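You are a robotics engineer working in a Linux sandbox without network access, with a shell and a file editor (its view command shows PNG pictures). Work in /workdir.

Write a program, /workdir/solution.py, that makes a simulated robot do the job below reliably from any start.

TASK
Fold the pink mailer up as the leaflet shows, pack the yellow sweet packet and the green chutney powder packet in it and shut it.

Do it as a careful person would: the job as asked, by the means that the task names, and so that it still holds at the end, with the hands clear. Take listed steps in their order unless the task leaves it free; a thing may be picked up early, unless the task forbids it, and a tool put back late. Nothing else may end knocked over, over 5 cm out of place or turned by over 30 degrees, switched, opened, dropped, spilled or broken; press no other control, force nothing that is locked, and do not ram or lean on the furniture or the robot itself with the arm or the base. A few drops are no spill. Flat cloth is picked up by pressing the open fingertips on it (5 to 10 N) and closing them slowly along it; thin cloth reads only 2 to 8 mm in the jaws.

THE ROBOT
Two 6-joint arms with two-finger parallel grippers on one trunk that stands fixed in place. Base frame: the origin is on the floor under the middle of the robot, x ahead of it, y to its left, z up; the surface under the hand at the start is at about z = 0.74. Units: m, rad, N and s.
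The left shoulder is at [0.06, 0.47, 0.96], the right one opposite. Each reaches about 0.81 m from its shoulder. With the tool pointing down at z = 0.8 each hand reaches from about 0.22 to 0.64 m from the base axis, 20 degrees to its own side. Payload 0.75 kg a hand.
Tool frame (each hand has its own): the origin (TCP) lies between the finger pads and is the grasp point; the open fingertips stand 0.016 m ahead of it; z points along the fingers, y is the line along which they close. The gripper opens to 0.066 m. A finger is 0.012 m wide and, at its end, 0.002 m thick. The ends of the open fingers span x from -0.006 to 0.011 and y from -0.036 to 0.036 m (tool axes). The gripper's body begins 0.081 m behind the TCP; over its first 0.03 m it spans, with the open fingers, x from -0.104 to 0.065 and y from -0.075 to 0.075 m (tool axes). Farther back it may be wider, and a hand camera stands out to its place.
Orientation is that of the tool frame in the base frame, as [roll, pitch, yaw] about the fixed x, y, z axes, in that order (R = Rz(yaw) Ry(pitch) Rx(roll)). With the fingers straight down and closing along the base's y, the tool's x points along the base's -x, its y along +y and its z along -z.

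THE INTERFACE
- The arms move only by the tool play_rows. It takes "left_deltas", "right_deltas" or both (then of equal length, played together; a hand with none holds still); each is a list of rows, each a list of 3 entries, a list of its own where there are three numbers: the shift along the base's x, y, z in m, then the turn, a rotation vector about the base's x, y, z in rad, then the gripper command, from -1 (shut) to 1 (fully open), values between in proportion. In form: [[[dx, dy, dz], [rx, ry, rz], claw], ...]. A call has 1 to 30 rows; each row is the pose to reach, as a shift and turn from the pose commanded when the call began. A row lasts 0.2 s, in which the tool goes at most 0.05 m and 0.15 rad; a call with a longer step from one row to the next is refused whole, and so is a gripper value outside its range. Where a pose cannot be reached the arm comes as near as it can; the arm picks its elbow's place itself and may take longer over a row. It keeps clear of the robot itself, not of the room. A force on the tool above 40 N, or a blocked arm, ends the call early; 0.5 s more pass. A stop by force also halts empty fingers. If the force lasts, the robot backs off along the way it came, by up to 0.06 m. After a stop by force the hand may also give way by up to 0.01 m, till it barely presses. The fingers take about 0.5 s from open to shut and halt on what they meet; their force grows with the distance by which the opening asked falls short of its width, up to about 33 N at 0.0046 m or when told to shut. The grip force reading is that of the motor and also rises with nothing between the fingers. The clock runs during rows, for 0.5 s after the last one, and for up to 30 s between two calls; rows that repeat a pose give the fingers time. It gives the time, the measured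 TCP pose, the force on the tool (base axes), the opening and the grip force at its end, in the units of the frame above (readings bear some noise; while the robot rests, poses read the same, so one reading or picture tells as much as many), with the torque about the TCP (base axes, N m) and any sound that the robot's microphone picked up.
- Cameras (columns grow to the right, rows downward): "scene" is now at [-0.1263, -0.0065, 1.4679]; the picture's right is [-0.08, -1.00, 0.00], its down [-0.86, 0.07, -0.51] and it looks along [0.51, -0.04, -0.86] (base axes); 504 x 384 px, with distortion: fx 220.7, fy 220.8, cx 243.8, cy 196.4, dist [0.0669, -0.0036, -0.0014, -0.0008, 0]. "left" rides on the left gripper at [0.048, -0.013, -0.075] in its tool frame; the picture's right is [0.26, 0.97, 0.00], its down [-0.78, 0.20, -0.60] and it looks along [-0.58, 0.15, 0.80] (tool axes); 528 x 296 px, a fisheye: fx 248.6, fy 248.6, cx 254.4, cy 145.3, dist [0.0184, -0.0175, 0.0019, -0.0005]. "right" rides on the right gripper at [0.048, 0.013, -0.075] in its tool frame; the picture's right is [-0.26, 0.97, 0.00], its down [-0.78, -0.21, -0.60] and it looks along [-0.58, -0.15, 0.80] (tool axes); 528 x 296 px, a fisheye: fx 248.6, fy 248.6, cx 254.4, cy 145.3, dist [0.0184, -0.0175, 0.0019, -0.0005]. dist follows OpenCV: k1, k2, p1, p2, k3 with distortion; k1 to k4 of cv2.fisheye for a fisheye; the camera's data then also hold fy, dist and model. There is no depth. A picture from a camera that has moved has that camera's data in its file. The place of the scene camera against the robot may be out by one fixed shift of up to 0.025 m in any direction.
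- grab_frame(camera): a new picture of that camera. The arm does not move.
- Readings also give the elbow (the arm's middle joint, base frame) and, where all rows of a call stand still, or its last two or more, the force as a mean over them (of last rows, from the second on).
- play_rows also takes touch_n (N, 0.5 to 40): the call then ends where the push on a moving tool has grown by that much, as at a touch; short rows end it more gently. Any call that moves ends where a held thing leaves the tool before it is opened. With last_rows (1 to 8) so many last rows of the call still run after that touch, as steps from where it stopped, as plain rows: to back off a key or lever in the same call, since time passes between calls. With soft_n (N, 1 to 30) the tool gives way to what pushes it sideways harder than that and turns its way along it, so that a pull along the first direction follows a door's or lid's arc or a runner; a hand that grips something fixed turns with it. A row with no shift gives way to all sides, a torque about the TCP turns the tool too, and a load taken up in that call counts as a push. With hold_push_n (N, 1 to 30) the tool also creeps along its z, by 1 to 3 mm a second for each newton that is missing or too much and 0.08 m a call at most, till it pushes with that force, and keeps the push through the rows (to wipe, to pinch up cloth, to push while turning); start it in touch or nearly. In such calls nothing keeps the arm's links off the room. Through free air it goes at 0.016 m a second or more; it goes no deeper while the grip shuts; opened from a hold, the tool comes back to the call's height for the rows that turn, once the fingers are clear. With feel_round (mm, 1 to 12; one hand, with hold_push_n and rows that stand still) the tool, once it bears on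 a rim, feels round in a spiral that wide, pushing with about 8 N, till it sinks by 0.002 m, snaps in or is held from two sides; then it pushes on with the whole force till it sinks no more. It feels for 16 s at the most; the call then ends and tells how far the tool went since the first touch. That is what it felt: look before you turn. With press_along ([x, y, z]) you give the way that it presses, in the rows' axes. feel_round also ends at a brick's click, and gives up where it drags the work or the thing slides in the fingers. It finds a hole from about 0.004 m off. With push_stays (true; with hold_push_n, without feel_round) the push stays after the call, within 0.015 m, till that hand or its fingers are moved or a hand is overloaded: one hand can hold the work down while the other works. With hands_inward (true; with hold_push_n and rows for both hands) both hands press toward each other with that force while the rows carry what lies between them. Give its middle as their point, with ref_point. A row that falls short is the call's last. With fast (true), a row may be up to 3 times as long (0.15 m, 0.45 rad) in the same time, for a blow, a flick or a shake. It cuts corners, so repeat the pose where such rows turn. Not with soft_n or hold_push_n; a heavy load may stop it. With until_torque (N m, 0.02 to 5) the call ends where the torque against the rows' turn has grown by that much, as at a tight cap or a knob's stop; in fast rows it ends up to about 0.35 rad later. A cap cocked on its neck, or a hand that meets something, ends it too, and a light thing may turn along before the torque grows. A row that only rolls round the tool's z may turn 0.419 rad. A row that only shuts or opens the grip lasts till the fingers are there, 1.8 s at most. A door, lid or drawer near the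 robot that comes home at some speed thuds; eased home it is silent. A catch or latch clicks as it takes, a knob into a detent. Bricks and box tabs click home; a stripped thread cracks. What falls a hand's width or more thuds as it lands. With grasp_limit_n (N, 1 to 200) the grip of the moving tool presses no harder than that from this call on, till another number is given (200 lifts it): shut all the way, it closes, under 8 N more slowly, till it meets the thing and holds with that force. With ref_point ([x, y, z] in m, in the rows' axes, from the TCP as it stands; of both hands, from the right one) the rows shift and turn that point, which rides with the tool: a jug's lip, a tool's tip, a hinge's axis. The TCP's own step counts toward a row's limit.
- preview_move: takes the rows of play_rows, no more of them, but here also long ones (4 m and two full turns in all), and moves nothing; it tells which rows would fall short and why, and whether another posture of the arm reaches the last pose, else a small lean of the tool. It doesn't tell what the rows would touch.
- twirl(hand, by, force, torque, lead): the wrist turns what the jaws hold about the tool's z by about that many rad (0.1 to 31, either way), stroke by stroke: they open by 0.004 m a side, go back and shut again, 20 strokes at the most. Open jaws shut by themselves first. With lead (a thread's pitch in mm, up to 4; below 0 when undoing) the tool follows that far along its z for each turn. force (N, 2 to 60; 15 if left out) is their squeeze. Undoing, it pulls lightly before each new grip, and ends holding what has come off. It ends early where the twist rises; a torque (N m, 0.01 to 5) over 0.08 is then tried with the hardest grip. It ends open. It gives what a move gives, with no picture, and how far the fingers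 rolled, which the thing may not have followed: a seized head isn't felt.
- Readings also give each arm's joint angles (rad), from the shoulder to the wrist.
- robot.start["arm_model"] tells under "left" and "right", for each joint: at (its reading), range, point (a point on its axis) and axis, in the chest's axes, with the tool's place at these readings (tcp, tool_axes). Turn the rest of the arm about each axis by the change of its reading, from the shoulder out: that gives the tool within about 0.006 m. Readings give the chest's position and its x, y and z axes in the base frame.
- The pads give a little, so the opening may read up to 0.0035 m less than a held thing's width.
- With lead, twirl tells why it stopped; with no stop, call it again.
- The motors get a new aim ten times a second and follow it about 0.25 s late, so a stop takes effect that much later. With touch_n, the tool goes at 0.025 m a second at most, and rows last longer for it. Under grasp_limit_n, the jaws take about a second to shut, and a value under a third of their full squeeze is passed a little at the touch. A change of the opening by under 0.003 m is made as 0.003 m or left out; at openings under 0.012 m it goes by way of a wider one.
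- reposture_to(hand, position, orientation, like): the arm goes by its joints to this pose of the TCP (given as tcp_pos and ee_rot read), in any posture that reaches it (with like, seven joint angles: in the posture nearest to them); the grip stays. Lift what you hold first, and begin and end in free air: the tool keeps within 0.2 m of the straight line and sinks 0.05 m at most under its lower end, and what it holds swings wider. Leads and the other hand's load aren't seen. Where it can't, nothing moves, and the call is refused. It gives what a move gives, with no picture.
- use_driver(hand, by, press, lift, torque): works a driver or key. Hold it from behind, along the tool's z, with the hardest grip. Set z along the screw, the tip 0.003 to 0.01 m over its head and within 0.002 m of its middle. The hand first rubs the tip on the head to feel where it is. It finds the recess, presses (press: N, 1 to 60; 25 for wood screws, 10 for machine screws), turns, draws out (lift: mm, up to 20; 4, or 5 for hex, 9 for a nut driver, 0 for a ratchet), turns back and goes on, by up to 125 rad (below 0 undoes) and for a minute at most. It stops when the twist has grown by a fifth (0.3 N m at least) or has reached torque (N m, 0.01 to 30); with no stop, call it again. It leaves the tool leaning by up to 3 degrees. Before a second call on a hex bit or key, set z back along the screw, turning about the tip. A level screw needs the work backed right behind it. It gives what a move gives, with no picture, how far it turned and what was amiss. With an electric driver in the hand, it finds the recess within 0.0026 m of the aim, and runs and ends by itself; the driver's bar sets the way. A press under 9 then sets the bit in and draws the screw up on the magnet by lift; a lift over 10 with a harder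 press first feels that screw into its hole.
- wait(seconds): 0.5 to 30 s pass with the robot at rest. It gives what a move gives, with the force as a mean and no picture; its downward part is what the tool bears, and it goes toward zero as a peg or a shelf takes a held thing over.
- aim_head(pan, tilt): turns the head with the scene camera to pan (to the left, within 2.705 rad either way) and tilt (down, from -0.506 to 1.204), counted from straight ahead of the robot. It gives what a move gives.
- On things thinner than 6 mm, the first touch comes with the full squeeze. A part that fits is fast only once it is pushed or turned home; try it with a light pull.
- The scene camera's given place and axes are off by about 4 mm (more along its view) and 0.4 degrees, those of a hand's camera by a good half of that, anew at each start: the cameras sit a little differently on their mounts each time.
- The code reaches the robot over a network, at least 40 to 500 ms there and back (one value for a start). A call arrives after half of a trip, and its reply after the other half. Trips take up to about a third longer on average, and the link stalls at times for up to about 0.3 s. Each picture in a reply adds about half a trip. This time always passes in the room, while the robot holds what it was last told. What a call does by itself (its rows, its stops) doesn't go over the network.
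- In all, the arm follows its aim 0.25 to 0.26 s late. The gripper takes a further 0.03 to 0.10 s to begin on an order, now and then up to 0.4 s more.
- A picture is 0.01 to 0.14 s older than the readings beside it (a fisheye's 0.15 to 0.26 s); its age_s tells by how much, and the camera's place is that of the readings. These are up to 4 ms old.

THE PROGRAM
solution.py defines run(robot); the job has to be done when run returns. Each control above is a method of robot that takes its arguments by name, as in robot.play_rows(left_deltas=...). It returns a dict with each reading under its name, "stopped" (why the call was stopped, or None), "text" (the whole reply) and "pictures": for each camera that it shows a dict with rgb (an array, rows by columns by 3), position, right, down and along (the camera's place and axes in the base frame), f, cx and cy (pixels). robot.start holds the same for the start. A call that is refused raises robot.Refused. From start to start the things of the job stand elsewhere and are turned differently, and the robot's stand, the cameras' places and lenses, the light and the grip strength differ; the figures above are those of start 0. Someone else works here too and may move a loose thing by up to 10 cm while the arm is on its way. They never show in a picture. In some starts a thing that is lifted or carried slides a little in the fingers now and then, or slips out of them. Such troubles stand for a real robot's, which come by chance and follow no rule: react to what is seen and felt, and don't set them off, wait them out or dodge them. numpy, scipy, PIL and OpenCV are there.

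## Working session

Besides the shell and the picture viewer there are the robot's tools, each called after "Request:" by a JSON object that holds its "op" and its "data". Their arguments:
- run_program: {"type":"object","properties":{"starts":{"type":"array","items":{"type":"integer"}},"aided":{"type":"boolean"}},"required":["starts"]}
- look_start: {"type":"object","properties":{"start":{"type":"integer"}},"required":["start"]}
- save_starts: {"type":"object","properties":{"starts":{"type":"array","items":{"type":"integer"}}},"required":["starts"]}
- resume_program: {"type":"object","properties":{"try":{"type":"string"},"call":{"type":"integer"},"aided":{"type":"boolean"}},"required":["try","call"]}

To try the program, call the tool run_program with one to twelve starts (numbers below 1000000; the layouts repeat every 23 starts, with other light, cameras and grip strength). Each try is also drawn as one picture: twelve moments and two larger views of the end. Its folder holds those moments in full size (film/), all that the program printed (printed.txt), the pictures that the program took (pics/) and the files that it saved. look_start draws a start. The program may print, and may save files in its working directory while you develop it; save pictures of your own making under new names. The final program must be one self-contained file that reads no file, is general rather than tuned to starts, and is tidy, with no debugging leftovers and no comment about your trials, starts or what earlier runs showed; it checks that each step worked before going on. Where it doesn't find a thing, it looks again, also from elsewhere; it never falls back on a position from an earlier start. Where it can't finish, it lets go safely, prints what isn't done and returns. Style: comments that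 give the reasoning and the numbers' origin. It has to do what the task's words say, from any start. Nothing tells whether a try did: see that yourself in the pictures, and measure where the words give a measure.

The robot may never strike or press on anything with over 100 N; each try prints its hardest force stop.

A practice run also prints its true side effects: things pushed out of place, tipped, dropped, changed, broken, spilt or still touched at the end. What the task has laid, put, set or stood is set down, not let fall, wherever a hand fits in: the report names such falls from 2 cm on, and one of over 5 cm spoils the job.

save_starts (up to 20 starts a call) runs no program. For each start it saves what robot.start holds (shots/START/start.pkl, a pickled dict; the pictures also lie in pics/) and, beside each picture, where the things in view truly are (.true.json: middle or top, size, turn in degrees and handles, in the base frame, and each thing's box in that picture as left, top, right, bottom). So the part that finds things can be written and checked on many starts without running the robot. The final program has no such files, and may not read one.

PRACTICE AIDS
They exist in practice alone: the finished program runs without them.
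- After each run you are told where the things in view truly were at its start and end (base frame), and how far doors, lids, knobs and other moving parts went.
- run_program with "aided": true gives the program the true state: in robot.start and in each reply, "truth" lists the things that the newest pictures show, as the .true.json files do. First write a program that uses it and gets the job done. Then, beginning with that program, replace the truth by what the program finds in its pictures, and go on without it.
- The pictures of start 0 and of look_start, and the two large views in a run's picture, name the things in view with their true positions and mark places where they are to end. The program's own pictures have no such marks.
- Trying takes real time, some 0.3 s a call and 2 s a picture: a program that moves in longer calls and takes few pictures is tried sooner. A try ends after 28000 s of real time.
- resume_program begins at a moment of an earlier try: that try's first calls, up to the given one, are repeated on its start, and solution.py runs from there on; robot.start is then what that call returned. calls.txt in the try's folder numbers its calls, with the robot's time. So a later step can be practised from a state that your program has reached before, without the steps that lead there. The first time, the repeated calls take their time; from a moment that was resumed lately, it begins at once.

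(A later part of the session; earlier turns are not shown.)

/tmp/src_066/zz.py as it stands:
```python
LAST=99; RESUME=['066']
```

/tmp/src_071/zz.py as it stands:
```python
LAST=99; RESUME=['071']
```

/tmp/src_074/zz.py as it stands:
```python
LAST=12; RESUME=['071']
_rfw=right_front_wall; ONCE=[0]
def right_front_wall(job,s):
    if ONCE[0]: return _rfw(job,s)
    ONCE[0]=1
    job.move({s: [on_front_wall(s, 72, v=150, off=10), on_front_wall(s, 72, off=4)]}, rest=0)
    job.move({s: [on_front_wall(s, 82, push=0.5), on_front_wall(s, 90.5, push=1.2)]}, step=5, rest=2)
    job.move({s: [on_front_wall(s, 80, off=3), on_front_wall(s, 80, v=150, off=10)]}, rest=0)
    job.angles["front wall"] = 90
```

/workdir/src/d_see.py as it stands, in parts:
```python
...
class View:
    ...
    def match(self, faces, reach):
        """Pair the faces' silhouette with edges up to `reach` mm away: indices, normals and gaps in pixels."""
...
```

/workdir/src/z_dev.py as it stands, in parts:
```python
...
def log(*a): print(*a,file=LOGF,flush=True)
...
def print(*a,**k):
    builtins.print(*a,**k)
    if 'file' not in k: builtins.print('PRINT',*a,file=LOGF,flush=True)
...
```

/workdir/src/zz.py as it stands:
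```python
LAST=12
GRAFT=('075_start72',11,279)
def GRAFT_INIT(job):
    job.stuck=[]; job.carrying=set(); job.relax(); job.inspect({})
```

```bash
cd /workdir; python3 - <<'E'
import glob,re
for f in sorted(glob.glob('runs/081*/log.txt')):
    T={};o={'l':[],'r':[]}
    for l in open(f):
        for k,v in re.findall(r'(?<= )(\w+)=(\S+)',l): T[k]=v
        m=re.match(r'\d+ (crease_sides:(5|8|9|11)|tip_over:(11|12)|roll_down:6) ',l)
        if m:
            for c in 'lr': o[c].append('/'.join(T.get(c+k,'0') for k in('ow','wt','iw')))
    for c in 'lr': print(f[14:17],c,' '.join(f'{x:10s}' for x in o[c]))
E
```

```text
100 l 50/3/22    90/9/32    90/58/44   51/35/22   90/61/29   85/82/40   89/98/62  
100 r 50/12/7    90/23/12   91/67/22   51/41/9    90/72/9    90/99/17   90/99/60  
101 l 51/1/26    90/6/34    90/50/53   51/29/29   90/50/39   85/74/53   89/98/63  
101 r 50/13/1    90/22/5    91/72/14   51/42/2    90/71/2    90/99/9    90/99/60  
102 l 51/1/24    90/8/34    90/59/50   49/33/26   90/58/30   89/98/41   89/98/63  
102 r 50/1/25    90/7/34    90/52/52   50/30/28   90/57/35   88/91/42   89/98/62  
103 l 50/3/22    90/8/29    90/50/46   51/31/24   90/55/30   88/92/36   89/98/62  
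103 r 50/1/24    90/8/34    90/57/48   51/34/24   90/60/32   85/79/43   89/98/63  
104 l 51/3/23    91/9/31    90/57/47   51/34/24   89/55/31   88/92/36   89/98/62  
104 r 51/9/5     91/17/9    91/65/15   52/40/6    90/69/7    90/96/13   90/99/60  
105 l 51/11/4    90/22/8    91/66/22   51/40/10   90/70/11   90/99/17   90/99/60  
105 r 50/12/4    91/24/10   91/67/22   51/40/10   90/71/12   90/99/18   90/99/60  
106 l 51/1/25    90/9/36    90/53/48   51/31/25   90/57/33   86/85/41   89/98/62  
106 r 50/11/1    90/22/7    91/71/14   51/42/2    90/76/2    90/99/7    90/99/60  
107 l 50/4/22    90/8/28    90/56/44   51/34/22   90/57/30   88/98/36   89/98/63  
107 r 50/11/8    90/18/11   90/65/20   51/40/8    90/73/10   90/99/17   90/99/60  
108 l 51/3/23    90/9/31    90/57/45   51/35/23   90/56/28   85/80/42   89/98/62  
108 r 50/8/1     90/16/5    91/66/11   51/41/2    90/69/2    90/99/6    90/99/60  
109 l 51/1/24    90/7/33    91/61/47   50/35/24   90/61/30   88/98/37   89/98/63  
109 r 50/5/12    90/15/21   90/61/26   51/38/12   90/68/17   90/99/22   90/99/60  
110 l 51/1/26    90/6/33    90/54/51   51/30/27   90/55/36   85/79/46   89/98/63  
110 r 50/9/8     90/18/13   90/66/21   51/39/9    90/70/11   90/99/17   90/99/60  
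111 l 51/1/25    90/6/33    90/52/50   51/31/26   90/52/34   85/79/46   89/98/63  
111 r 50/10/6    90/19/11   90/69/21   51/39/9    90/77/11   90/99/17   90/99/60  
```

```bash
cd /workdir; echo 'LAST=99' > src/zz.py; ./mk2; wc -l solution.py; awk 'length>120{print FILENAME": "FNR": "length}' solution.py; grep -n -i -E 'trial|debug|start [0-9]|run [0-9]|open\(|pickle|truth|TODO' solution.py; grep -n 'print(' solution.py; python3 - <<'E'
import ast,re,collections
src=open('/workdir/solution.py').read(); t=ast.parse(src)
names=collections.Counter(re.findall(r'[A-Za-z_]\w*',src))
for n in ast.walk(t):
    if isinstance(n,(ast.FunctionDef,ast.ClassDef)) and names[n.name]<2 and not n.name.startswith('__'): print('unused',n.name)
for n in t.body:
    if isinstance(n,ast.Assign):
        for x in ast.walk(n.targets[0]):
            if isinstance(x,ast.Name) and names[x.id]<2: print('unused const',x.id)
E
python3 -c "import solution"; cp solution.py dev/solution_086.py
```

```text
1890 solution.py
1880:            print(f"Trying to {name}: {trouble}.")
1888:            print("Not done: " + ", ".join(left[0] for left in STEPS[k:]) + ".")
1890:    print("The mailer is folded, packed and shut.")
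unused run
```

Request:
{"op": "run_program", "data": {"starts": [77,78,79,80,81,82,83,84,85,86,87,88], "aided": false}}

```text
start 77: the program ran to its end; ended at 1044 s after 464 calls; force stops 0; side effects: none; picture: runs/086_start77/film.png
truly, at the start (base frame, m): pink mailer middle [0.358, 0.1, 0.741], turned -111.0 degrees; yellow sweet packet middle [0.33, 0.367, 0.751], turned 20.0 degrees; pink mailer inside top [0.362, 0.099, 0.743], turned -111.0 degrees; green chutney powder packet middle [0.485, -0.229, 0.749], turned 177.0 degrees; pink mailer right inner wall middle [0.289, -0.078, 0.741], turned to 0.0 degrees (shut 90.0, open 0.0); pink mailer right wall top middle [0.301, -0.046, 0.741], turned to 0.0 degrees (shut 90.0, open 0.0); pink mailer right outer wall middle [0.314, -0.014, 0.741], turned to -0.0 degrees (shut 90.0, open 0.0); pink mailer left inner wall middle [0.428, 0.279, 0.741], turned to 0.0 degrees (shut 90.0, open 0.0); pink mailer left wall top middle [0.415, 0.247, 0.741], turned to 0.0 degrees (shut 90.0, open 0.0); pink mailer left outer wall middle [0.403, 0.215, 0.741], turned to -0.0 degrees (shut 90.0, open 0.0); pink mailer left front ear middle [0.318, 0.237, 0.741], turned to -0.0 degrees (shut 90.0, open 0.0); pink mailer right front ear middle [0.237, 0.027, 0.741], turned to -0.0 degrees (shut 90.0, open 0.0); pink mailer right back ear middle [0.398, -0.036, 0.741], turned to 0.0 degrees (shut 90.0, open 0.0); pink mailer left back ear middle [0.48, 0.174, 0.741], turned to 0.0 degrees (shut 90.0, open 0.0); pink mailer front wall middle [0.277, 0.132, 0.741], turned to 0.0 degrees (shut 90.0, open 0.0); pink mailer right lid wing middle [0.484, -0.059, 0.741], turned to 0.0 degrees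 (shut 90.0, open 0.0)
truly, at the end (base frame, m): pink mailer left wall top middle [0.397, 0.088, 0.805], turned to 90.2 degrees (shut 90.0, open 0.0); pink mailer right wall top middle [0.396, -0.087, 0.805], turned to 89.1 degrees (shut 90.0, open 0.0); pink mailer left outer wall middle [0.397, 0.092, 0.773], turned to 89.6 degrees (shut 90.0, open 0.0); pink mailer right outer wall middle [0.396, -0.09, 0.773], turned to 89.6 degrees (shut 90.0, open 0.0); pink mailer left inner wall middle [0.397, 0.085, 0.774], turned to 89.2 degrees (shut 90.0, open 0.0); pink mailer right inner wall middle [0.396, -0.083, 0.774], turned to 90.3 degrees (shut 90.0, open 0.0); pink mailer lid middle [0.397, 0.001, 0.802], turned to 91.2 degrees (shut 90.0, open 0.0); pink mailer front wall middle [0.34, 0.001, 0.773], turned to 89.2 degrees (shut 90.0, open 0.0); leaflet middle [0.753, 0.083, 0.873], turned -87.0 degrees
truly, parts that move: pink mailer right inner wall turns from 90 (shut) to 0 (open) degrees: 0 at the start, 0 to 107.7 on the way, 90.3 at the end; pink mailer right wall top turns from 90 (shut) to 0 (open) degrees: 0 at the start, 0 to 99.5 on the way, 89.1 at the end; pink mailer right outer wall turns from 90 (shut) to 0 (open) degrees: -0 at the start, -0.1 to 90.7 on the way, 89.6 at the end; pink mailer left inner wall turns from 90 (shut) to 0 (open) degrees: 0 at the start, 0 to 107.1 on the way, 89.2 at the end; pink mailer left wall top turns from 90 (shut) to 0 (open) degrees: 0 at the start, -0.3 to 98.3 on the way, 90.2 at the end; pink mailer left outer wall turns from 90 (shut) to 0 (open) degrees: -0 at the start, -0 to 90.6 on the way, 89.6 at the end; pink mailer left front ear turns from 90 (shut) to 0 (open) degrees: -0 at the start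, -53.1 to 153.5 on the way, 89.5 at the end; pink mailer right front ear turns from 90 (shut) to 0 (open) degrees: -0 at the start, -53.1 to 157.3 on the way, 89.5 at the end
The mailer is folded, packed and shut.

start 78: the program ran to its end; ended at 966 s after 452 calls; force stops 0; side effects: none; picture: runs/086_start78/film.png
truly, at the start (base frame, m): pink mailer middle [0.254, 0.083, 0.741], turned -98.0 degrees; yellow sweet packet middle [0.389, 0.328, 0.751], turned 18.0 degrees; pink mailer inside top [0.258, 0.083, 0.743], turned -98.0 degrees; green chutney powder packet middle [0.392, -0.147, 0.749], turned 76.0 degrees; pink mailer right back ear middle [0.323, -0.041, 0.741], turned to 0.0 degrees (shut 90.0, open 0.0); pink mailer right lid wing middle [0.412, -0.044, 0.741], turned to 0.0 degrees (shut 90.0, open 0.0); pink mailer back wall middle [0.341, 0.07, 0.741], turned to -0.0 degrees (shut 90.0, open 0.0); pink mailer right outer wall middle [0.236, -0.038, 0.741], turned to -0.0 degrees (shut 90.0, open 0.0); pink mailer lid middle [0.427, 0.058, 0.741], turned to -0.0 degrees (shut 90.0, open 0.0); pink mailer right wall top middle [0.231, -0.072, 0.741], turned to 0.0 degrees (shut 90.0, open 0.0); pink mailer left inner wall middle [0.282, 0.273, 0.741], turned to 0.0 degrees (shut 90.0, open 0.0); pink mailer right inner wall middle [0.226, -0.106, 0.741], turned to 0.0 degrees (shut 90.0, open 0.0); pink mailer left wall top middle [0.277, 0.239, 0.741], turned to 0.0 degrees (shut 90.0, open 0.0); pink mailer left back ear middle [0.356, 0.182, 0.741], turned to 0.0 degrees (shut 90.0, open 0.0); pink mailer tuck flap middle [0.509, 0.046, 0.741], turned to -0.0 degrees (shut 90.0, open 0.0); pink mailer left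 lid wing middle [0.442, 0.159, 0.741], turned to 0.0 degrees (shut 90.0, open 0.0)
truly, at the end (base frame, m): pink mailer left wall top middle [0.386, 0.089, 0.804], turned to 90.6 degrees (shut 90.0, open 0.0); pink mailer right wall top middle [0.388, -0.087, 0.805], turned to 88.7 degrees (shut 90.0, open 0.0); pink mailer left outer wall middle [0.386, 0.092, 0.773], turned to 89.6 degrees (shut 90.0, open 0.0); pink mailer right outer wall middle [0.388, -0.09, 0.773], turned to 89.6 degrees (shut 90.0, open 0.0); pink mailer left inner wall middle [0.386, 0.085, 0.773], turned to 88.8 degrees (shut 90.0, open 0.0); pink mailer right inner wall middle [0.388, -0.083, 0.774], turned to 90.6 degrees (shut 90.0, open 0.0); pink mailer lid middle [0.387, 0.001, 0.802], turned to 91.2 degrees (shut 90.0, open 0.0); pink mailer front wall middle [0.33, 0.001, 0.773], turned to 89.2 degrees (shut 90.0, open 0.0); leaflet middle [0.712, 0.105, 0.873], turned -90.0 degrees
truly, parts that move: pink mailer right back ear turns from 90 (shut) to 0 (open) degrees: 0 at the start, -53.7 to 147.4 on the way, 89.5 at the end; pink mailer right lid wing turns from 90 (shut) to 0 (open) degrees: 0 at the start, 0 to 92.3 on the way, 89 at the end; pink mailer back wall turns from 90 (shut) to 0 (open) degrees: -0 at the start, -0 to 154.7 on the way, 91.2 at the end; pink mailer right outer wall turns from 90 (shut) to 0 (open) degrees: -0 at the start, -0.1 to 90.5 on the way, 89.6 at the end; pink mailer lid turns from 90 (shut) to 0 (open) degrees: -0 at the start, -0.8 to 91.2 on the way, 91.2 at the end; pink mailer right wall top turns from 90 (shut) to 0 (open) degrees: 0 at the start, 0 to 98.3 on the way, 88.7 at the end; pink mailer left inner wall turns from 90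 (shut) to 0 (open) degrees: 0 at the start, 0 to 108.2 on the way, 88.8 at the end; pink mailer right inner wall turns from 90 (shut) to 0 (open) degrees: 0 at the start, 0 to 108.7 on the way, 90.6 at the end
The mailer is folded, packed and shut.

start 79: the program ran to its end; ended at 1005 s after 471 calls; force stops 0; side effects: none; picture: runs/086_start79/film.png
truly, at the start (base frame, m): pink mailer middle [0.34, 0.121, 0.741], turned -67.0 degrees; yellow sweet packet middle [0.287, 0.404, 0.751], turned -135.0 degrees; pink mailer inside top [0.343, 0.123, 0.743], turned -67.0 degrees; green chutney powder packet middle [0.303, -0.111, 0.749], turned 85.0 degrees; pink mailer right front ear middle [0.304, -0.016, 0.741], turned to -0.0 degrees (shut 90.0, open 0.0); pink mailer front wall middle [0.259, 0.087, 0.741], turned to 0.0 degrees (shut 90.0, open 0.0); pink mailer right outer wall middle [0.388, 0.009, 0.741], turned to -0.0 degrees (shut 90.0, open 0.0); pink mailer right wall top middle [0.402, -0.023, 0.741], turned to 0.0 degrees (shut 90.0, open 0.0); pink mailer right inner wall middle [0.415, -0.055, 0.741], turned to 0.0 degrees (shut 90.0, open 0.0); pink mailer right back ear middle [0.464, 0.052, 0.741], turned to 0.0 degrees (shut 90.0, open 0.0); pink mailer left front ear middle [0.216, 0.191, 0.741], turned to -0.0 degrees (shut 90.0, open 0.0); pink mailer back wall middle [0.421, 0.156, 0.741], turned to -0.0 degrees (shut 90.0, open 0.0); pink mailer left inner wall middle [0.264, 0.297, 0.741], turned to 0.0 degrees (shut 90.0, open 0.0); pink mailer left wall top middle [0.278, 0.266, 0.741], turned to 0.0 degrees (shut 90.0, open 0.0); pink mailer left outer wall middle [0.291, 0.234, 0.741], turned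 to -0.0 degrees (shut 90.0, open 0.0); pink mailer left back ear middle [0.375, 0.259, 0.741], turned to 0.0 degrees (shut 90.0, open 0.0)
truly, at the end (base frame, m): pink mailer left wall top middle [0.384, 0.136, 0.804], turned to 90.7 degrees (shut 90.0, open 0.0); pink mailer right wall top middle [0.391, -0.039, 0.805], turned to 89.2 degrees (shut 90.0, open 0.0); pink mailer left outer wall middle [0.384, 0.14, 0.773], turned to 89.6 degrees (shut 90.0, open 0.0); pink mailer right outer wall middle [0.391, -0.042, 0.773], turned to 89.6 degrees (shut 90.0, open 0.0); pink mailer left inner wall middle [0.384, 0.132, 0.773], turned to 88.7 degrees (shut 90.0, open 0.0); pink mailer right inner wall middle [0.391, -0.035, 0.774], turned to 90.1 degrees (shut 90.0, open 0.0); pink mailer lid middle [0.388, 0.049, 0.802], turned to 91.2 degrees (shut 90.0, open 0.0); pink mailer front wall middle [0.33, 0.046, 0.773], turned to 89.2 degrees (shut 90.0, open 0.0); leaflet middle [0.763, 0.067, 0.873], turned -93.0 degrees
truly, parts that move: pink mailer right front ear turns from 90 (shut) to 0 (open) degrees: -0 at the start, -56.5 to 155.4 on the way, 89.5 at the end; pink mailer front wall turns from 90 (shut) to 0 (open) degrees: 0 at the start, 0 to 154.5 on the way, 89.2 at the end; pink mailer right outer wall turns from 90 (shut) to 0 (open) degrees: -0 at the start, -0.1 to 90.6 on the way, 89.6 at the end; pink mailer right wall top turns from 90 (shut) to 0 (open) degrees: 0 at the start, 0 to 98.4 on the way, 89.2 at the end; pink mailer right inner wall turns from 90 (shut) to 0 (open) degrees: 0 at the start, 0 to 106.5 on the way, 90.1 at the end; pink mailer right back ear turns from 90 (shut) to 0 (open) degrees: 0 at the start, -52.9 to 146.9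 on the way, 89.5 at the end; pink mailer left front ear turns from 90 (shut) to 0 (open) degrees: -0 at the start, -56.5 to 152.9 on the way, 89.5 at the end; pink mailer back wall turns from 90 (shut) to 0 (open) degrees: -0 at the start, -0 to 154.5 on the way, 91.2 at the end
Trying to make room: the yellow packet has moved.
The mailer is folded, packed and shut.

start 80: the program ran to its end; ended at 1014 s after 453 calls; force stops 0; side effects: none; picture: runs/086_start80/film.png
truly, at the start (base frame, m): pink mailer middle [0.293, -0.042, 0.741], turned -71.0 degrees; yellow sweet packet middle [0.453, 0.183, 0.751], turned -15.0 degrees; pink mailer inside top [0.296, -0.041, 0.743], turned -71.0 degrees; green chutney powder packet middle [0.235, -0.332, 0.749], turned 50.0 degrees; pink mailer left back ear middle [0.339, 0.092, 0.741], turned to 0.0 degrees (shut 90.0, open 0.0); pink mailer right inner wall middle [0.354, -0.224, 0.741], turned to 0.0 degrees (shut 90.0, open 0.0); pink mailer right wall top middle [0.343, -0.191, 0.741], turned to 0.0 degrees (shut 90.0, open 0.0); pink mailer right outer wall middle [0.332, -0.158, 0.741], turned to -0.0 degrees (shut 90.0, open 0.0); pink mailer left outer wall middle [0.253, 0.074, 0.741], turned to -0.0 degrees (shut 90.0, open 0.0); pink mailer left lid wing middle [0.425, 0.111, 0.741], turned to 0.0 degrees (shut 90.0, open 0.0); pink mailer left wall top middle [0.242, 0.107, 0.741], turned to 0.0 degrees (shut 90.0, open 0.0); pink mailer left inner wall middle [0.231, 0.139, 0.741], turned to 0.0 degrees (shut 90.0, open 0.0); pink mailer back wall middle [0.376, -0.014, 0.741], turned to -0.0 degrees (shut 90.0, open 0.0); pink mailer right front ear middle [0.246,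 -0.176, 0.741], turned to -0.0 degrees (shut 90.0, open 0.0); pink mailer right back ear middle [0.411, -0.121, 0.741], turned to 0.0 degrees (shut 90.0, open 0.0); pink mailer lid middle [0.458, 0.014, 0.741], turned to -0.0 degrees (shut 90.0, open 0.0)
truly, at the end (base frame, m): pink mailer left wall top middle [0.389, 0.083, 0.805], turned to 89.4 degrees (shut 90.0, open 0.0); pink mailer right wall top middle [0.394, -0.092, 0.805], turned to 87.8 degrees (shut 90.0, open 0.0); pink mailer left outer wall middle [0.388, 0.086, 0.773], turned to 89.6 degrees (shut 90.0, open 0.0); pink mailer right outer wall middle [0.395, -0.096, 0.773], turned to 89.6 degrees (shut 90.0, open 0.0); pink mailer left inner wall middle [0.389, 0.079, 0.774], turned to 89.9 degrees (shut 90.0, open 0.0); pink mailer right inner wall middle [0.394, -0.089, 0.774], turned to 91.5 degrees (shut 90.0, open 0.0); pink mailer lid middle [0.392, -0.005, 0.802], turned to 91.2 degrees (shut 90.0, open 0.0); pink mailer front wall middle [0.335, -0.007, 0.773], turned to 89.2 degrees (shut 90.0, open 0.0); leaflet middle [0.708, -0.037, 0.873], turned -89.0 degrees
truly, parts that move: pink mailer left back ear turns from 90 (shut) to 0 (open) degrees: 0 at the start, -52.2 to 151.9 on the way, 89.5 at the end; pink mailer right inner wall turns from 90 (shut) to 0 (open) degrees: 0 at the start, 0 to 107.7 on the way, 91.5 at the end; pink mailer right wall top turns from 90 (shut) to 0 (open) degrees: 0 at the start, 0 to 99.2 on the way, 87.8 at the end; pink mailer right outer wall turns from 90 (shut) to 0 (open) degrees: -0 at the start, -4.9 to 90.5 on the way, 89.6 at the end; pink mailer left outer wall turns from 90 (shut) to 0 (open) degrees: -0 at the start, -0.1 to 90.5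 on the way, 89.6 at the end; pink mailer left lid wing turns from 90 (shut) to 0 (open) degrees: 0 at the start, 0 to 91.6 on the way, 89 at the end; pink mailer left wall top turns from 90 (shut) to 0 (open) degrees: 0 at the start, -0.5 to 98.2 on the way, 89.4 at the end; pink mailer left inner wall turns from 90 (shut) to 0 (open) degrees: 0 at the start, 0 to 108.3 on the way, 89.9 at the end
The mailer is folded, packed and shut.

start 81: the program ran to its end; ended at 999 s after 488 calls; force stops 0; side effects: none; picture: runs/086_start81/film.png
truly, at the start (base frame, m): pink mailer middle [0.305, 0.051, 0.741], turned -93.0 degrees; yellow sweet packet middle [0.401, 0.285, 0.751], turned -81.0 degrees; pink mailer inside top [0.309, 0.051, 0.743], turned -93.0 degrees; green chutney powder packet middle [0.438, -0.18, 0.749], turned 158.0 degrees; pink mailer left inner wall middle [0.314, 0.242, 0.741], turned to 0.0 degrees (shut 90.0, open 0.0); pink mailer left wall top middle [0.312, 0.208, 0.741], turned to 0.0 degrees (shut 90.0, open 0.0); pink mailer left outer wall middle [0.311, 0.173, 0.741], turned to -0.0 degrees (shut 90.0, open 0.0); pink mailer left back ear middle [0.397, 0.159, 0.741], turned to 0.0 degrees (shut 90.0, open 0.0); pink mailer right outer wall middle [0.299, -0.071, 0.741], turned to -0.0 degrees (shut 90.0, open 0.0); pink mailer right wall top middle [0.297, -0.106, 0.741], turned to 0.0 degrees (shut 90.0, open 0.0); pink mailer right front ear middle [0.213, -0.057, 0.741], turned to -0.0 degrees (shut 90.0, open 0.0); pink mailer right inner wall middle [0.296, -0.14, 0.741], turned to 0.0 degrees (shut 90.0, open 0.0); pink mailer left front ear middle [0.224, 0.168, 0.741], turned to -0.0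 degrees (shut 90.0, open 0.0); pink mailer right back ear middle [0.386, -0.065, 0.741], turned to 0.0 degrees (shut 90.0, open 0.0); pink mailer left lid wing middle [0.484, 0.145, 0.741], turned to 0.0 degrees (shut 90.0, open 0.0); pink mailer front wall middle [0.217, 0.055, 0.741], turned to 0.0 degrees (shut 90.0, open 0.0)
truly, at the end (base frame, m): pink mailer right wall top middle [0.389, -0.088, 0.805], turned to 88.0 degrees (shut 90.0, open 0.0); pink mailer left wall top middle [0.385, 0.088, 0.805], turned to 89.1 degrees (shut 90.0, open 0.0); pink mailer right outer wall middle [0.389, -0.091, 0.773], turned to 89.6 degrees (shut 90.0, open 0.0); pink mailer left outer wall middle [0.385, 0.091, 0.773], turned to 89.6 degrees (shut 90.0, open 0.0); pink mailer right inner wall middle [0.389, -0.084, 0.774], turned to 91.3 degrees (shut 90.0, open 0.0); pink mailer left inner wall middle [0.385, 0.084, 0.774], turned to 90.2 degrees (shut 90.0, open 0.0); pink mailer lid middle [0.387, 0.0, 0.802], turned to 91.2 degrees (shut 90.0, open 0.0); pink mailer front wall middle [0.33, -0.001, 0.773], turned to 89.2 degrees (shut 90.0, open 0.0); leaflet middle [0.7, 0.03, 0.873], turned -93.0 degrees
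truly, parts that move: pink mailer left inner wall turns from 90 (shut) to 0 (open) degrees: 0 at the start, 0 to 109.2 on the way, 90.2 at the end; pink mailer left wall top turns from 90 (shut) to 0 (open) degrees: 0 at the start, 0 to 98.4 on the way, 89.1 at the end; pink mailer left outer wall turns from 90 (shut) to 0 (open) degrees: -0 at the start, -0.1 to 90.5 on the way, 89.6 at the end; pink mailer left back ear turns from 90 (shut) to 0 (open) degrees: 0 at the start, -51.6 to 150 on the way, 89.5 at the end; pink mailer right outer wall turns from 90 (shut) to 0 (open) degrees: -0 at the start, -4.3 to 90.6 on the way, 89.6 at the end; pink mailer right wall top turns from 90 (shut) to 0 (open) degrees: 0 at the start, 0 to 99.2 on the way, 88 at the end; pink mailer right front ear turns from 90 (shut) to 0 (open) degrees: -0 at the start, -39.7 to 157.5 on the way, 89.5 at the end; pink mailer right inner wall turns from 90 (shut) to 0 (open) degrees: 0 at the start, 0 to 108.4 on the way, 91.3 at the end
Trying to make room: row 1 steps farther than a row can; nothing moved.
Trying to make room: the green packet is not in the jaws.
The mailer is folded, packed and shut.

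start 82: the program ran to its end; ended at 964 s after 457 calls; force stops 0; side effects: none; picture: runs/086_start82/film.png
truly, at the start (base frame, m): pink mailer middle [0.289, -0.04, 0.741], turned -81.0 degrees; yellow sweet packet middle [0.274, 0.264, 0.751], turned -56.0 degrees; pink mailer inside top [0.293, -0.04, 0.743], turned -81.0 degrees; green chutney powder packet middle [0.509, -0.317, 0.749], turned -147.0 degrees; pink mailer right inner wall middle [0.319, -0.23, 0.741], turned to 0.0 degrees (shut 90.0, open 0.0); pink mailer right wall top middle [0.314, -0.196, 0.741], turned to 0.0 degrees (shut 90.0, open 0.0); pink mailer right outer wall middle [0.308, -0.161, 0.741], turned to -0.0 degrees (shut 90.0, open 0.0); pink mailer right back ear middle [0.392, -0.138, 0.741], turned to 0.0 degrees (shut 90.0, open 0.0); pink mailer left back ear middle [0.357, 0.084, 0.741], turned to 0.0 degrees (shut 90.0, open 0.0); pink mailer right front ear middle [0.221, -0.165, 0.741], turned to -0.0 degrees (shut 90.0, open 0.0); pink mailer left outer wall middle [0.27, 0.081, 0.741], turned to -0.0 degrees (shut 90.0, open 0.0); pink mailer left wall top middle [0.265, 0.115, 0.741], turned to 0.0 degrees (shut 90.0, open 0.0); pink mailer left inner wall middle [0.259, 0.149, 0.741], turned to 0.0 degrees (shut 90.0, open 0.0); pink mailer left lid wing middle [0.446, 0.088, 0.741], turned to 0.0 degrees (shut 90.0, open 0.0); pink mailer right lid wing middle [0.478, -0.115, 0.741], turned to 0.0 degrees (shut 90.0, open 0.0); pink mailer back wall middle [0.376, -0.027, 0.741], turned to -0.0 degrees (shut 90.0, open 0.0)
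truly, at the end (base frame, m): pink mailer left wall top middle [0.387, 0.089, 0.805], turned to 89.9 degrees (shut 90.0, open 0.0); pink mailer right wall top middle [0.389, -0.086, 0.805], turned to 89.8 degrees (shut 90.0, open 0.0); pink mailer left outer wall middle [0.387, 0.093, 0.773], turned to 89.6 degrees (shut 90.0, open 0.0); pink mailer right outer wall middle [0.389, -0.089, 0.773], turned to 89.6 degrees (shut 90.0, open 0.0); pink mailer left inner wall middle [0.387, 0.086, 0.774], turned to 89.5 degrees (shut 90.0, open 0.0); pink mailer right inner wall middle [0.389, -0.082, 0.774], turned to 89.5 degrees (shut 90.0, open 0.0); pink mailer lid middle [0.388, 0.002, 0.802], turned to 91.2 degrees (shut 90.0, open 0.0); pink mailer front wall middle [0.331, 0.001, 0.773], turned to 89.2 degrees (shut 90.0, open 0.0); leaflet middle [0.704, 0.005, 0.873], turned -88.0 degrees
truly, parts that move: pink mailer right inner wall turns from 90 (shut) to 0 (open) degrees: 0 at the start, 0 to 106.3 on the way, 89.5 at the end; pink mailer right wall top turns from 90 (shut) to 0 (open) degrees: 0 at the start, -0.3 to 98.4 on the way, 89.8 at the end; pink mailer right outer wall turns from 90 (shut) to 0 (open) degrees: -0 at the start, -0.1 to 90.5 on the way, 89.6 at the end; pink mailer right back ear turns from 90 (shut) to 0 (open) degrees: 0 at the start, -54.9 to 151.3 on the way, 89.5 at the end; pink mailer left back ear turns from 90 (shut) to 0 (open) degrees: 0 at the start, -52.4 to 152.9 on the way, 89.5 at the end; pink mailer right front ear turns from 90 (shut) to 0 (open) degrees: -0 at the start, -55.8 to 153.5 on the way, 89.5 at the end; pink mailer left outer wall turns from 90 (shut) to 0 (open) degrees: -0 at the start, -0.1 to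 90.5 on the way, 89.6 at the end; pink mailer left wall top turns from 90 (shut) to 0 (open) degrees: 0 at the start, 0 to 98.2 on the way, 89.9 at the end
Trying to make room: the yellow packet has moved.
The mailer is folded, packed and shut.

start 83: the program ran to its end; ended at 1118 s after 443 calls; force stops 0; side effects: none; picture: runs/086_start83/film.png
truly, at the start (base frame, m): pink mailer middle [0.258, -0.065, 0.741], turned -91.0 degrees; yellow sweet packet middle [0.482, 0.192, 0.751], turned -113.0 degrees; pink mailer inside top [0.262, -0.065, 0.743], turned -91.0 degrees; green chutney powder packet middle [0.477, -0.303, 0.749], turned -134.0 degrees; pink mailer right lid wing middle [0.432, -0.17, 0.741], turned to 0.0 degrees (shut 90.0, open 0.0); pink mailer left back ear middle [0.346, 0.046, 0.741], turned to 0.0 degrees (shut 90.0, open 0.0); pink mailer right back ear middle [0.344, -0.179, 0.741], turned to 0.0 degrees (shut 90.0, open 0.0); pink mailer left lid wing middle [0.434, 0.035, 0.741], turned to 0.0 degrees (shut 90.0, open 0.0); pink mailer left outer wall middle [0.26, 0.057, 0.741], turned to -0.0 degrees (shut 90.0, open 0.0); pink mailer left wall top middle [0.26, 0.092, 0.741], turned to 0.0 degrees (shut 90.0, open 0.0); pink mailer back wall middle [0.346, -0.066, 0.741], turned to -0.0 degrees (shut 90.0, open 0.0); pink mailer left inner wall middle [0.261, 0.126, 0.741], turned to 0.0 degrees (shut 90.0, open 0.0); pink mailer right inner wall middle [0.256, -0.257, 0.741], turned to 0.0 degrees (shut 90.0, open 0.0); pink mailer lid middle [0.433, -0.067, 0.741], turned to -0.0 degrees (shut 90.0, open 0.0); pink mailer right wall top middle [0.256, -0.223, 0.741], turned to 0.0 degrees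 (shut 90.0, open 0.0); pink mailer left front ear middle [0.173, 0.048, 0.741], turned to -0.0 degrees (shut 90.0, open 0.0)
truly, at the end (base frame, m): pink mailer right wall top middle [0.389, -0.088, 0.805], turned to 88.9 degrees (shut 90.0, open 0.0); pink mailer left wall top middle [0.391, 0.087, 0.805], turned to 89.3 degrees (shut 90.0, open 0.0); pink mailer right outer wall middle [0.389, -0.092, 0.773], turned to 89.6 degrees (shut 90.0, open 0.0); pink mailer left outer wall middle [0.391, 0.09, 0.773], turned to 89.6 degrees (shut 90.0, open 0.0); pink mailer right inner wall middle [0.389, -0.084, 0.774], turned to 90.4 degrees (shut 90.0, open 0.0); pink mailer left inner wall middle [0.391, 0.083, 0.774], turned to 90.1 degrees (shut 90.0, open 0.0); pink mailer lid middle [0.39, -0.001, 0.802], turned to 91.2 degrees (shut 90.0, open 0.0); pink mailer front wall middle [0.333, 0.0, 0.773], turned to 89.2 degrees (shut 90.0, open 0.0); leaflet middle [0.699, 0.022, 0.873], turned -90.0 degrees
truly, parts that move: pink mailer right lid wing turns from 90 (shut) to 0 (open) degrees: 0 at the start, 0 to 91.8 on the way, 89 at the end; pink mailer left back ear turns from 90 (shut) to 0 (open) degrees: 0 at the start, -51.6 to 151.8 on the way, 89.5 at the end; pink mailer right back ear turns from 90 (shut) to 0 (open) degrees: 0 at the start, -53.2 to 148.2 on the way, 89.5 at the end; pink mailer left lid wing turns from 90 (shut) to 0 (open) degrees: 0 at the start, 0 to 93 on the way, 89 at the end; pink mailer left outer wall turns from 90 (shut) to 0 (open) degrees: -0 at the start, -0.1 to 90.5 on the way, 89.6 at the end; pink mailer left wall top turns from 90 (shut) to 0 (open) degrees: 0 at the start, 0 to 98.3 on the way, 89.3 at the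 end; pink mailer back wall turns from 90 (shut) to 0 (open) degrees: -0 at the start, -0 to 154.5 on the way, 91.2 at the end; pink mailer left inner wall turns from 90 (shut) to 0 (open) degrees: 0 at the start, 0 to 107.8 on the way, 90.1 at the end
The mailer is folded, packed and shut.

start 84: the program ran to its end; ended at 945 s after 469 calls; force stops 0; side effects: none; picture: runs/086_start84/film.png
truly, at the start (base frame, m): pink mailer middle [0.317, 0.043, 0.741], turned -91.0 degrees; yellow sweet packet middle [0.507, 0.253, 0.751], turned -151.0 degrees; pink mailer inside top [0.321, 0.043, 0.743], turned -91.0 degrees; green chutney powder packet middle [0.449, -0.208, 0.749], turned 170.0 degrees; pink mailer left outer wall middle [0.32, 0.165, 0.741], turned to -0.0 degrees (shut 90.0, open 0.0); pink mailer left wall top middle [0.32, 0.2, 0.741], turned to 0.0 degrees (shut 90.0, open 0.0); pink mailer left inner wall middle [0.321, 0.234, 0.741], turned to 0.0 degrees (shut 90.0, open 0.0); pink mailer left front ear middle [0.233, 0.157, 0.741], turned to -0.0 degrees (shut 90.0, open 0.0); pink mailer right outer wall middle [0.315, -0.08, 0.741], turned to -0.0 degrees (shut 90.0, open 0.0); pink mailer right front ear middle [0.229, -0.068, 0.741], turned to -0.0 degrees (shut 90.0, open 0.0); pink mailer right wall top middle [0.314, -0.115, 0.741], turned to 0.0 degrees (shut 90.0, open 0.0); pink mailer left back ear middle [0.406, 0.153, 0.741], turned to 0.0 degrees (shut 90.0, open 0.0); pink mailer right inner wall middle [0.314, -0.149, 0.741], turned to 0.0 degrees (shut 90.0, open 0.0); pink mailer front wall middle [0.23, 0.044, 0.741], turned to 0.0 degrees (shut 90.0, open 0.0); pink mailer right back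 ear middle [0.402, -0.071, 0.741], turned to 0.0 degrees (shut 90.0, open 0.0); pink mailer back wall middle [0.405, 0.041, 0.741], turned to -0.0 degrees (shut 90.0, open 0.0)
truly, at the end (base frame, m): pink mailer right wall top middle [0.387, -0.086, 0.805], turned to 88.1 degrees (shut 90.0, open 0.0); pink mailer left wall top middle [0.386, 0.09, 0.805], turned to 89.5 degrees (shut 90.0, open 0.0); pink mailer right outer wall middle [0.387, -0.089, 0.773], turned to 89.6 degrees (shut 90.0, open 0.0); pink mailer left outer wall middle [0.386, 0.093, 0.773], turned to 89.6 degrees (shut 90.0, open 0.0); pink mailer right inner wall middle [0.387, -0.082, 0.774], turned to 91.3 degrees (shut 90.0, open 0.0); pink mailer left inner wall middle [0.386, 0.086, 0.774], turned to 89.9 degrees (shut 90.0, open 0.0); pink mailer lid middle [0.387, 0.002, 0.802], turned to 91.2 degrees (shut 90.0, open 0.0); pink mailer front wall middle [0.33, 0.002, 0.773], turned to 89.2 degrees (shut 90.0, open 0.0); leaflet middle [0.75, 0.05, 0.873], turned -93.0 degrees
truly, parts that move: pink mailer left outer wall turns from 90 (shut) to 0 (open) degrees: -0 at the start, -0 to 90.9 on the way, 89.6 at the end; pink mailer left wall top turns from 90 (shut) to 0 (open) degrees: 0 at the start, -0.2 to 97.9 on the way, 89.5 at the end; pink mailer left inner wall turns from 90 (shut) to 0 (open) degrees: 0 at the start, 0 to 109.1 on the way, 89.9 at the end; pink mailer left front ear turns from 90 (shut) to 0 (open) degrees: -0 at the start, -49.7 to 153.6 on the way, 89.5 at the end; pink mailer right outer wall turns from 90 (shut) to 0 (open) degrees: -0 at the start, -0.1 to 91 on the way, 89.6 at the end; pink mailer right front ear turns from 90 (shut) to 0 (open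) degrees: -0 at the start, -49.7 to 156.4 on the way, 89.5 at the end; pink mailer right wall top turns from 90 (shut) to 0 (open) degrees: 0 at the start, 0 to 99.1 on the way, 88.1 at the end; pink mailer left back ear turns from 90 (shut) to 0 (open) degrees: 0 at the start, -52.2 to 152.6 on the way, 89.5 at the end
Trying to pack the right packet: the green packet has moved.
The mailer is folded, packed and shut.

start 85: the program ran to its end; ended at 910 s after 444 calls; force stops 0; side effects: none; picture: runs/086_start85/film.png
truly, at the start (base frame, m): pink mailer middle [0.362, -0.041, 0.741], turned -84.0 degrees; yellow sweet packet middle [0.5, 0.2, 0.751], turned -108.0 degrees; pink mailer inside top [0.366, -0.041, 0.743], turned -84.0 degrees; green chutney powder packet middle [0.564, -0.233, 0.749], turned 87.0 degrees; pink mailer right inner wall middle [0.384, -0.232, 0.741], turned to 0.0 degrees (shut 90.0, open 0.0); pink mailer right wall top middle [0.38, -0.198, 0.741], turned to 0.0 degrees (shut 90.0, open 0.0); pink mailer right back ear middle [0.461, -0.143, 0.741], turned to 0.0 degrees (shut 90.0, open 0.0); pink mailer right outer wall middle [0.376, -0.163, 0.741], turned to -0.0 degrees (shut 90.0, open 0.0); pink mailer left wall top middle [0.345, 0.115, 0.741], turned to 0.0 degrees (shut 90.0, open 0.0); pink mailer left inner wall middle [0.341, 0.149, 0.741], turned to 0.0 degrees (shut 90.0, open 0.0); pink mailer left outer wall middle [0.349, 0.08, 0.741], turned to -0.0 degrees (shut 90.0, open 0.0); pink mailer right lid wing middle [0.548, -0.124, 0.741], turned to 0.0 degrees (shut 90.0, open 0.0); pink mailer left front ear middle [0.264, 0.061, 0.741], turned to -0.0 degrees (shut 90.0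, open 0.0); pink mailer right front ear middle [0.289, -0.163, 0.741], turned to -0.0 degrees (shut 90.0, open 0.0); pink mailer left back ear middle [0.436, 0.08, 0.741], turned to 0.0 degrees (shut 90.0, open 0.0); pink mailer back wall middle [0.45, -0.032, 0.741], turned to -0.0 degrees (shut 90.0, open 0.0)
truly, at the end (base frame, m): pink mailer right wall top middle [0.395, -0.087, 0.805], turned to 89.3 degrees (shut 90.0, open 0.0); pink mailer left wall top middle [0.394, 0.089, 0.805], turned to 89.8 degrees (shut 90.0, open 0.0); pink mailer right outer wall middle [0.395, -0.09, 0.773], turned to 89.6 degrees (shut 90.0, open 0.0); pink mailer left outer wall middle [0.394, 0.092, 0.773], turned to 89.6 degrees (shut 90.0, open 0.0); pink mailer right inner wall middle [0.395, -0.083, 0.774], turned to 90.1 degrees (shut 90.0, open 0.0); pink mailer left inner wall middle [0.394, 0.085, 0.774], turned to 89.5 degrees (shut 90.0, open 0.0); pink mailer lid middle [0.395, 0.001, 0.802], turned to 91.2 degrees (shut 90.0, open 0.0); pink mailer front wall middle [0.338, 0.001, 0.773], turned to 89.2 degrees (shut 90.0, open 0.0); leaflet middle [0.753, 0.01, 0.873], turned -94.0 degrees
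truly, parts that move: pink mailer right inner wall turns from 90 (shut) to 0 (open) degrees: 0 at the start, 0 to 109 on the way, 90.1 at the end; pink mailer right wall top turns from 90 (shut) to 0 (open) degrees: 0 at the start, 0 to 99.4 on the way, 89.3 at the end; pink mailer right back ear turns from 90 (shut) to 0 (open) degrees: 0 at the start, -48.5 to 148.4 on the way, 89.5 at the end; pink mailer right outer wall turns from 90 (shut) to 0 (open) degrees: -0 at the start, -4.3 to 90.5 on the way, 89.6 at the end; pink mailer left wall top turns from 90 (shut) to 0 (open) degrees: 0 at the start, 0 to 98.3 on the way, 89.8 at the end; pink mailer left inner wall turns from 90 (shut) to 0 (open) degrees: 0 at the start, 0 to 108.4 on the way, 89.5 at the end; pink mailer left outer wall turns from 90 (shut) to 0 (open) degrees: -0 at the start, -0 to 90.5 on the way, 89.6 at the end; pink mailer right lid wing turns from 90 (shut) to 0 (open) degrees: 0 at the start, -0.5 to 92.7 on the way, 89 at the end
The mailer is folded, packed and shut.

start 86: the program ran to its end; ended at 1218 s after 499 calls; force stops 0; side effects: none; picture: runs/086_start86/film.png
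truly, at the start (base frame, m): pink mailer middle [0.355, 0.023, 0.741], turned -101.0 degrees; yellow sweet packet middle [0.552, 0.301, 0.751], turned -77.0 degrees; pink mailer inside top [0.359, 0.023, 0.743], turned -101.0 degrees; green chutney powder packet middle [0.513, -0.212, 0.749], turned -106.0 degrees; pink mailer left inner wall middle [0.392, 0.212, 0.741], turned to 0.0 degrees (shut 90.0, open 0.0); pink mailer left wall top middle [0.385, 0.178, 0.741], turned to 0.0 degrees (shut 90.0, open 0.0); pink mailer left outer wall middle [0.379, 0.144, 0.741], turned to -0.0 degrees (shut 90.0, open 0.0); pink mailer left back ear middle [0.462, 0.117, 0.741], turned to 0.0 degrees (shut 90.0, open 0.0); pink mailer left front ear middle [0.292, 0.15, 0.741], turned to -0.0 degrees (shut 90.0, open 0.0); pink mailer right wall top middle [0.325, -0.131, 0.741], turned to 0.0 degrees (shut 90.0, open 0.0); pink mailer right inner wall middle [0.319, -0.165, 0.741], turned to 0.0 degrees (shut 90.0, open 0.0); pink mailer right outer wall middle [0.332, -0.097, 0.741], turned to -0.0 degrees (shut 90.0, open 0.0); pink mailer right front ear middle [0.249, -0.07, 0.741], turned to -0.0 degrees (shut 90.0, open 0.0); pink mailer right back ear middle [0.419, -0.103, 0.741], turned to 0.0 degrees (shut 90.0, open 0.0); pink mailer left lid wing middle [0.546, 0.091, 0.741], turned to 0.0 degrees (shut 90.0, open 0.0); pink mailer back wall middle [0.442, 0.007, 0.741], turned to -0.0 degrees (shut 90.0, open 0.0)
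truly, at the end (base frame, m): pink mailer left wall top middle [0.386, 0.086, 0.805], turned to 89.7 degrees (shut 90.0, open 0.0); pink mailer right wall top middle [0.385, -0.09, 0.805], turned to 88.0 degrees (shut 90.0, open 0.0); pink mailer left outer wall middle [0.386, 0.089, 0.773], turned to 89.6 degrees (shut 90.0, open 0.0); pink mailer right outer wall middle [0.385, -0.093, 0.773], turned to 89.6 degrees (shut 90.0, open 0.0); pink mailer left inner wall middle [0.385, 0.082, 0.774], turned to 89.6 degrees (shut 90.0, open 0.0); pink mailer right inner wall middle [0.385, -0.086, 0.774], turned to 91.3 degrees (shut 90.0, open 0.0); pink mailer lid middle [0.385, -0.002, 0.802], turned to 91.2 degrees (shut 90.0, open 0.0); pink mailer front wall middle [0.328, -0.002, 0.773], turned to 89.2 degrees (shut 90.0, open 0.0); leaflet middle [0.762, 0.095, 0.873], turned -87.0 degrees
truly, parts that move: pink mailer left inner wall turns from 90 (shut) to 0 (open) degrees: 0 at the start, 0 to 107.2 on the way, 89.6 at the end; pink mailer left wall top turns from 90 (shut) to 0 (open) degrees: 0 at the start, 0 to 98.3 on the way, 89.7 at the end; pink mailer left outer wall turns from 90 (shut) to 0 (open) degrees: -0 at the start, -0 to 90.5 on the way, 89.6 at the end; pink mailer left back ear turns from 90 (shut) to 0 (open) degrees: 0 at the start, -51.5 to 152.2 on the way, 89.5 at the end; pink mailer left front ear turns from 90 (shut) to 0 (open) degrees: -0 at the start, -58.2 to 153.2 on the way, 89.5 at the end; pink mailer right wall top turns from 90 (shut) to 0 (open) degrees: 0 at the start, 0 to 99.2 on the way, 88 at the end; pink mailer right inner wall turns from 90 (shut) to 0 (open) degrees: 0 at the start, 0 to 108.8 on the way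, 91.3 at the end; pink mailer right outer wall turns from 90 (shut) to 0 (open) degrees: -0 at the start, -0.1 to 90.5 on the way, 89.6 at the end
Trying to lift the lid: the lid has not stayed up.
The mailer is folded, packed and shut.

start 87: the program ran to its end; ended at 1165 s after 473 calls; force stops 0; side effects: none; picture: runs/086_start87/film.png
truly, at the start (base frame, m): pink mailer middle [0.284, 0.007, 0.741], turned -108.0 degrees; yellow sweet packet middle [0.485, 0.227, 0.751], turned 29.0 degrees; pink mailer inside top [0.288, 0.006, 0.743], turned -108.0 degrees; green chutney powder packet middle [0.461, -0.256, 0.749], turned -53.0 degrees; pink mailer left outer wall middle [0.322, 0.124, 0.741], turned to -0.0 degrees (shut 90.0, open 0.0); pink mailer left wall top middle [0.333, 0.157, 0.741], turned to 0.0 degrees (shut 90.0, open 0.0); pink mailer left back ear middle [0.401, 0.087, 0.741], turned to 0.0 degrees (shut 90.0, open 0.0); pink mailer left inner wall middle [0.344, 0.189, 0.741], turned to 0.0 degrees (shut 90.0, open 0.0); pink mailer left front ear middle [0.237, 0.141, 0.741], turned to -0.0 degrees (shut 90.0, open 0.0); pink mailer right lid wing middle [0.418, -0.145, 0.741], turned to 0.0 degrees (shut 90.0, open 0.0); pink mailer right back ear middle [0.331, -0.126, 0.741], turned to 0.0 degrees (shut 90.0, open 0.0); pink mailer back wall middle [0.368, -0.02, 0.741], turned to -0.0 degrees (shut 90.0, open 0.0); pink mailer left lid wing middle [0.482, 0.05, 0.741], turned to 0.0 degrees (shut 90.0, open 0.0); pink mailer front wall middle [0.201, 0.035, 0.741], turned to 0.0 degrees (shut 90.0, open 0.0); pink mailer right inner wall middle [0.224, -0.175, 0.741], turned to 0.0 degrees (shut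 90.0, open 0.0); pink mailer right wall top middle [0.235, -0.142, 0.741], turned to 0.0 degrees (shut 90.0, open 0.0)
truly, at the end (base frame, m): pink mailer right wall top middle [0.397, -0.087, 0.805], turned to 89.8 degrees (shut 90.0, open 0.0); pink mailer left wall top middle [0.393, 0.088, 0.805], turned to 89.1 degrees (shut 90.0, open 0.0); pink mailer right outer wall middle [0.397, -0.09, 0.773], turned to 89.6 degrees (shut 90.0, open 0.0); pink mailer left outer wall middle [0.393, 0.092, 0.773], turned to 89.6 degrees (shut 90.0, open 0.0); pink mailer right inner wall middle [0.396, -0.083, 0.774], turned to 89.6 degrees (shut 90.0, open 0.0); pink mailer left inner wall middle [0.393, 0.085, 0.774], turned to 90.3 degrees (shut 90.0, open 0.0); pink mailer lid middle [0.395, 0.001, 0.802], turned to 91.2 degrees (shut 90.0, open 0.0); pink mailer front wall middle [0.338, 0.0, 0.773], turned to 89.2 degrees (shut 90.0, open 0.0); leaflet middle [0.701, -0.003, 0.873], turned -91.0 degrees
truly, parts that move: pink mailer left outer wall turns from 90 (shut) to 0 (open) degrees: -0 at the start, -0 to 90.5 on the way, 89.6 at the end; pink mailer left wall top turns from 90 (shut) to 0 (open) degrees: 0 at the start, 0 to 98.3 on the way, 89.1 at the end; pink mailer left back ear turns from 90 (shut) to 0 (open) degrees: 0 at the start, -51.6 to 150.6 on the way, 89.5 at the end; pink mailer left inner wall turns from 90 (shut) to 0 (open) degrees: 0 at the start, 0 to 109 on the way, 90.3 at the end; pink mailer left front ear turns from 90 (shut) to 0 (open) degrees: -0 at the start, -48.3 to 153.6 on the way, 89.5 at the end; pink mailer right lid wing turns from 90 (shut) to 0 (open) degrees: 0 at the start, -0.7 to 92.2 on the way, 89 at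 the end; pink mailer right back ear turns from 90 (shut) to 0 (open) degrees: 0 at the start, -53.2 to 148.8 on the way, 89.5 at the end; pink mailer back wall turns from 90 (shut) to 0 (open) degrees: -0 at the start, -0 to 154.5 on the way, 91.2 at the end
Trying to pack the left packet: the yellow packet has moved.
The mailer is folded, packed and shut.

start 88: the program ran to its end; ended at 1019 s after 480 calls; force stops 0; side effects: none; picture: runs/086_start88/film.png
truly, at the start (base frame, m): pink mailer middle [0.31, -0.066, 0.741], turned -71.0 degrees; yellow sweet packet middle [0.584, 0.202, 0.751], turned 71.0 degrees; pink mailer inside top [0.314, -0.065, 0.743], turned -71.0 degrees; green chutney powder packet middle [0.597, -0.267, 0.749], turned -38.0 degrees; pink mailer left back ear middle [0.356, 0.068, 0.741], turned to 0.0 degrees (shut 90.0, open 0.0); pink mailer left inner wall middle [0.248, 0.115, 0.741], turned to 0.0 degrees (shut 90.0, open 0.0); pink mailer left wall top middle [0.259, 0.082, 0.741], turned to 0.0 degrees (shut 90.0, open 0.0); pink mailer left outer wall middle [0.271, 0.049, 0.741], turned to -0.0 degrees (shut 90.0, open 0.0); pink mailer left lid wing middle [0.442, 0.087, 0.741], turned to 0.0 degrees (shut 90.0, open 0.0); pink mailer right wall top middle [0.361, -0.215, 0.741], turned to 0.0 degrees (shut 90.0, open 0.0); pink mailer right inner wall middle [0.372, -0.248, 0.741], turned to 0.0 degrees (shut 90.0, open 0.0); pink mailer right outer wall middle [0.35, -0.182, 0.741], turned to -0.0 degrees (shut 90.0, open 0.0); pink mailer right front ear middle [0.265, -0.201, 0.741], turned to -0.0 degrees (shut 90.0, open 0.0); pink mailer left front ear middle [0.192, 0.012,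 0.741], turned to -0.0 degrees (shut 90.0, open 0.0); pink mailer back wall middle [0.394, -0.038, 0.741], turned to -0.0 degrees (shut 90.0, open 0.0); pink mailer right back ear middle [0.429, -0.145, 0.741], turned to 0.0 degrees (shut 90.0, open 0.0)
truly, at the end (base frame, m): pink mailer right wall top middle [0.392, -0.083, 0.805], turned to 90.2 degrees (shut 90.0, open 0.0); pink mailer left wall top middle [0.39, 0.092, 0.805], turned to 89.0 degrees (shut 90.0, open 0.0); pink mailer right outer wall middle [0.392, -0.087, 0.773], turned to 89.6 degrees (shut 90.0, open 0.0); pink mailer left outer wall middle [0.39, 0.095, 0.773], turned to 89.6 degrees (shut 90.0, open 0.0); pink mailer right inner wall middle [0.392, -0.079, 0.773], turned to 89.1 degrees (shut 90.0, open 0.0); pink mailer left inner wall middle [0.39, 0.088, 0.774], turned to 90.3 degrees (shut 90.0, open 0.0); pink mailer lid middle [0.391, 0.004, 0.802], turned to 91.2 degrees (shut 90.0, open 0.0); pink mailer front wall middle [0.334, 0.004, 0.773], turned to 89.2 degrees (shut 90.0, open 0.0); leaflet middle [0.76, 0.028, 0.873], turned -92.0 degrees
truly, parts that move: pink mailer left back ear turns from 90 (shut) to 0 (open) degrees: 0 at the start, -51.9 to 150.3 on the way, 89.5 at the end; pink mailer left inner wall turns from 90 (shut) to 0 (open) degrees: 0 at the start, 0 to 108.9 on the way, 90.3 at the end; pink mailer left wall top turns from 90 (shut) to 0 (open) degrees: 0 at the start, -0.5 to 98.3 on the way, 89 at the end; pink mailer left outer wall turns from 90 (shut) to 0 (open) degrees: -0 at the start, -0 to 90.4 on the way, 89.6 at the end; pink mailer left lid wing turns from 90 (shut) to 0 (open) degrees: 0 at the start, 0 to 92.1 on the way, 89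 at the end; pink mailer right wall top turns from 90 (shut) to 0 (open) degrees: 0 at the start, 0 to 99.2 on the way, 90.2 at the end; pink mailer right inner wall turns from 90 (shut) to 0 (open) degrees: 0 at the start, 0 to 105.2 on the way, 89.1 at the end; pink mailer right outer wall turns from 90 (shut) to 0 (open) degrees: -0 at the start, -0.1 to 90.5 on the way, 89.6 at the end
Trying to pack the left packet: the yellow packet is not in the jaws.
The mailer is folded, packed and shut.
```

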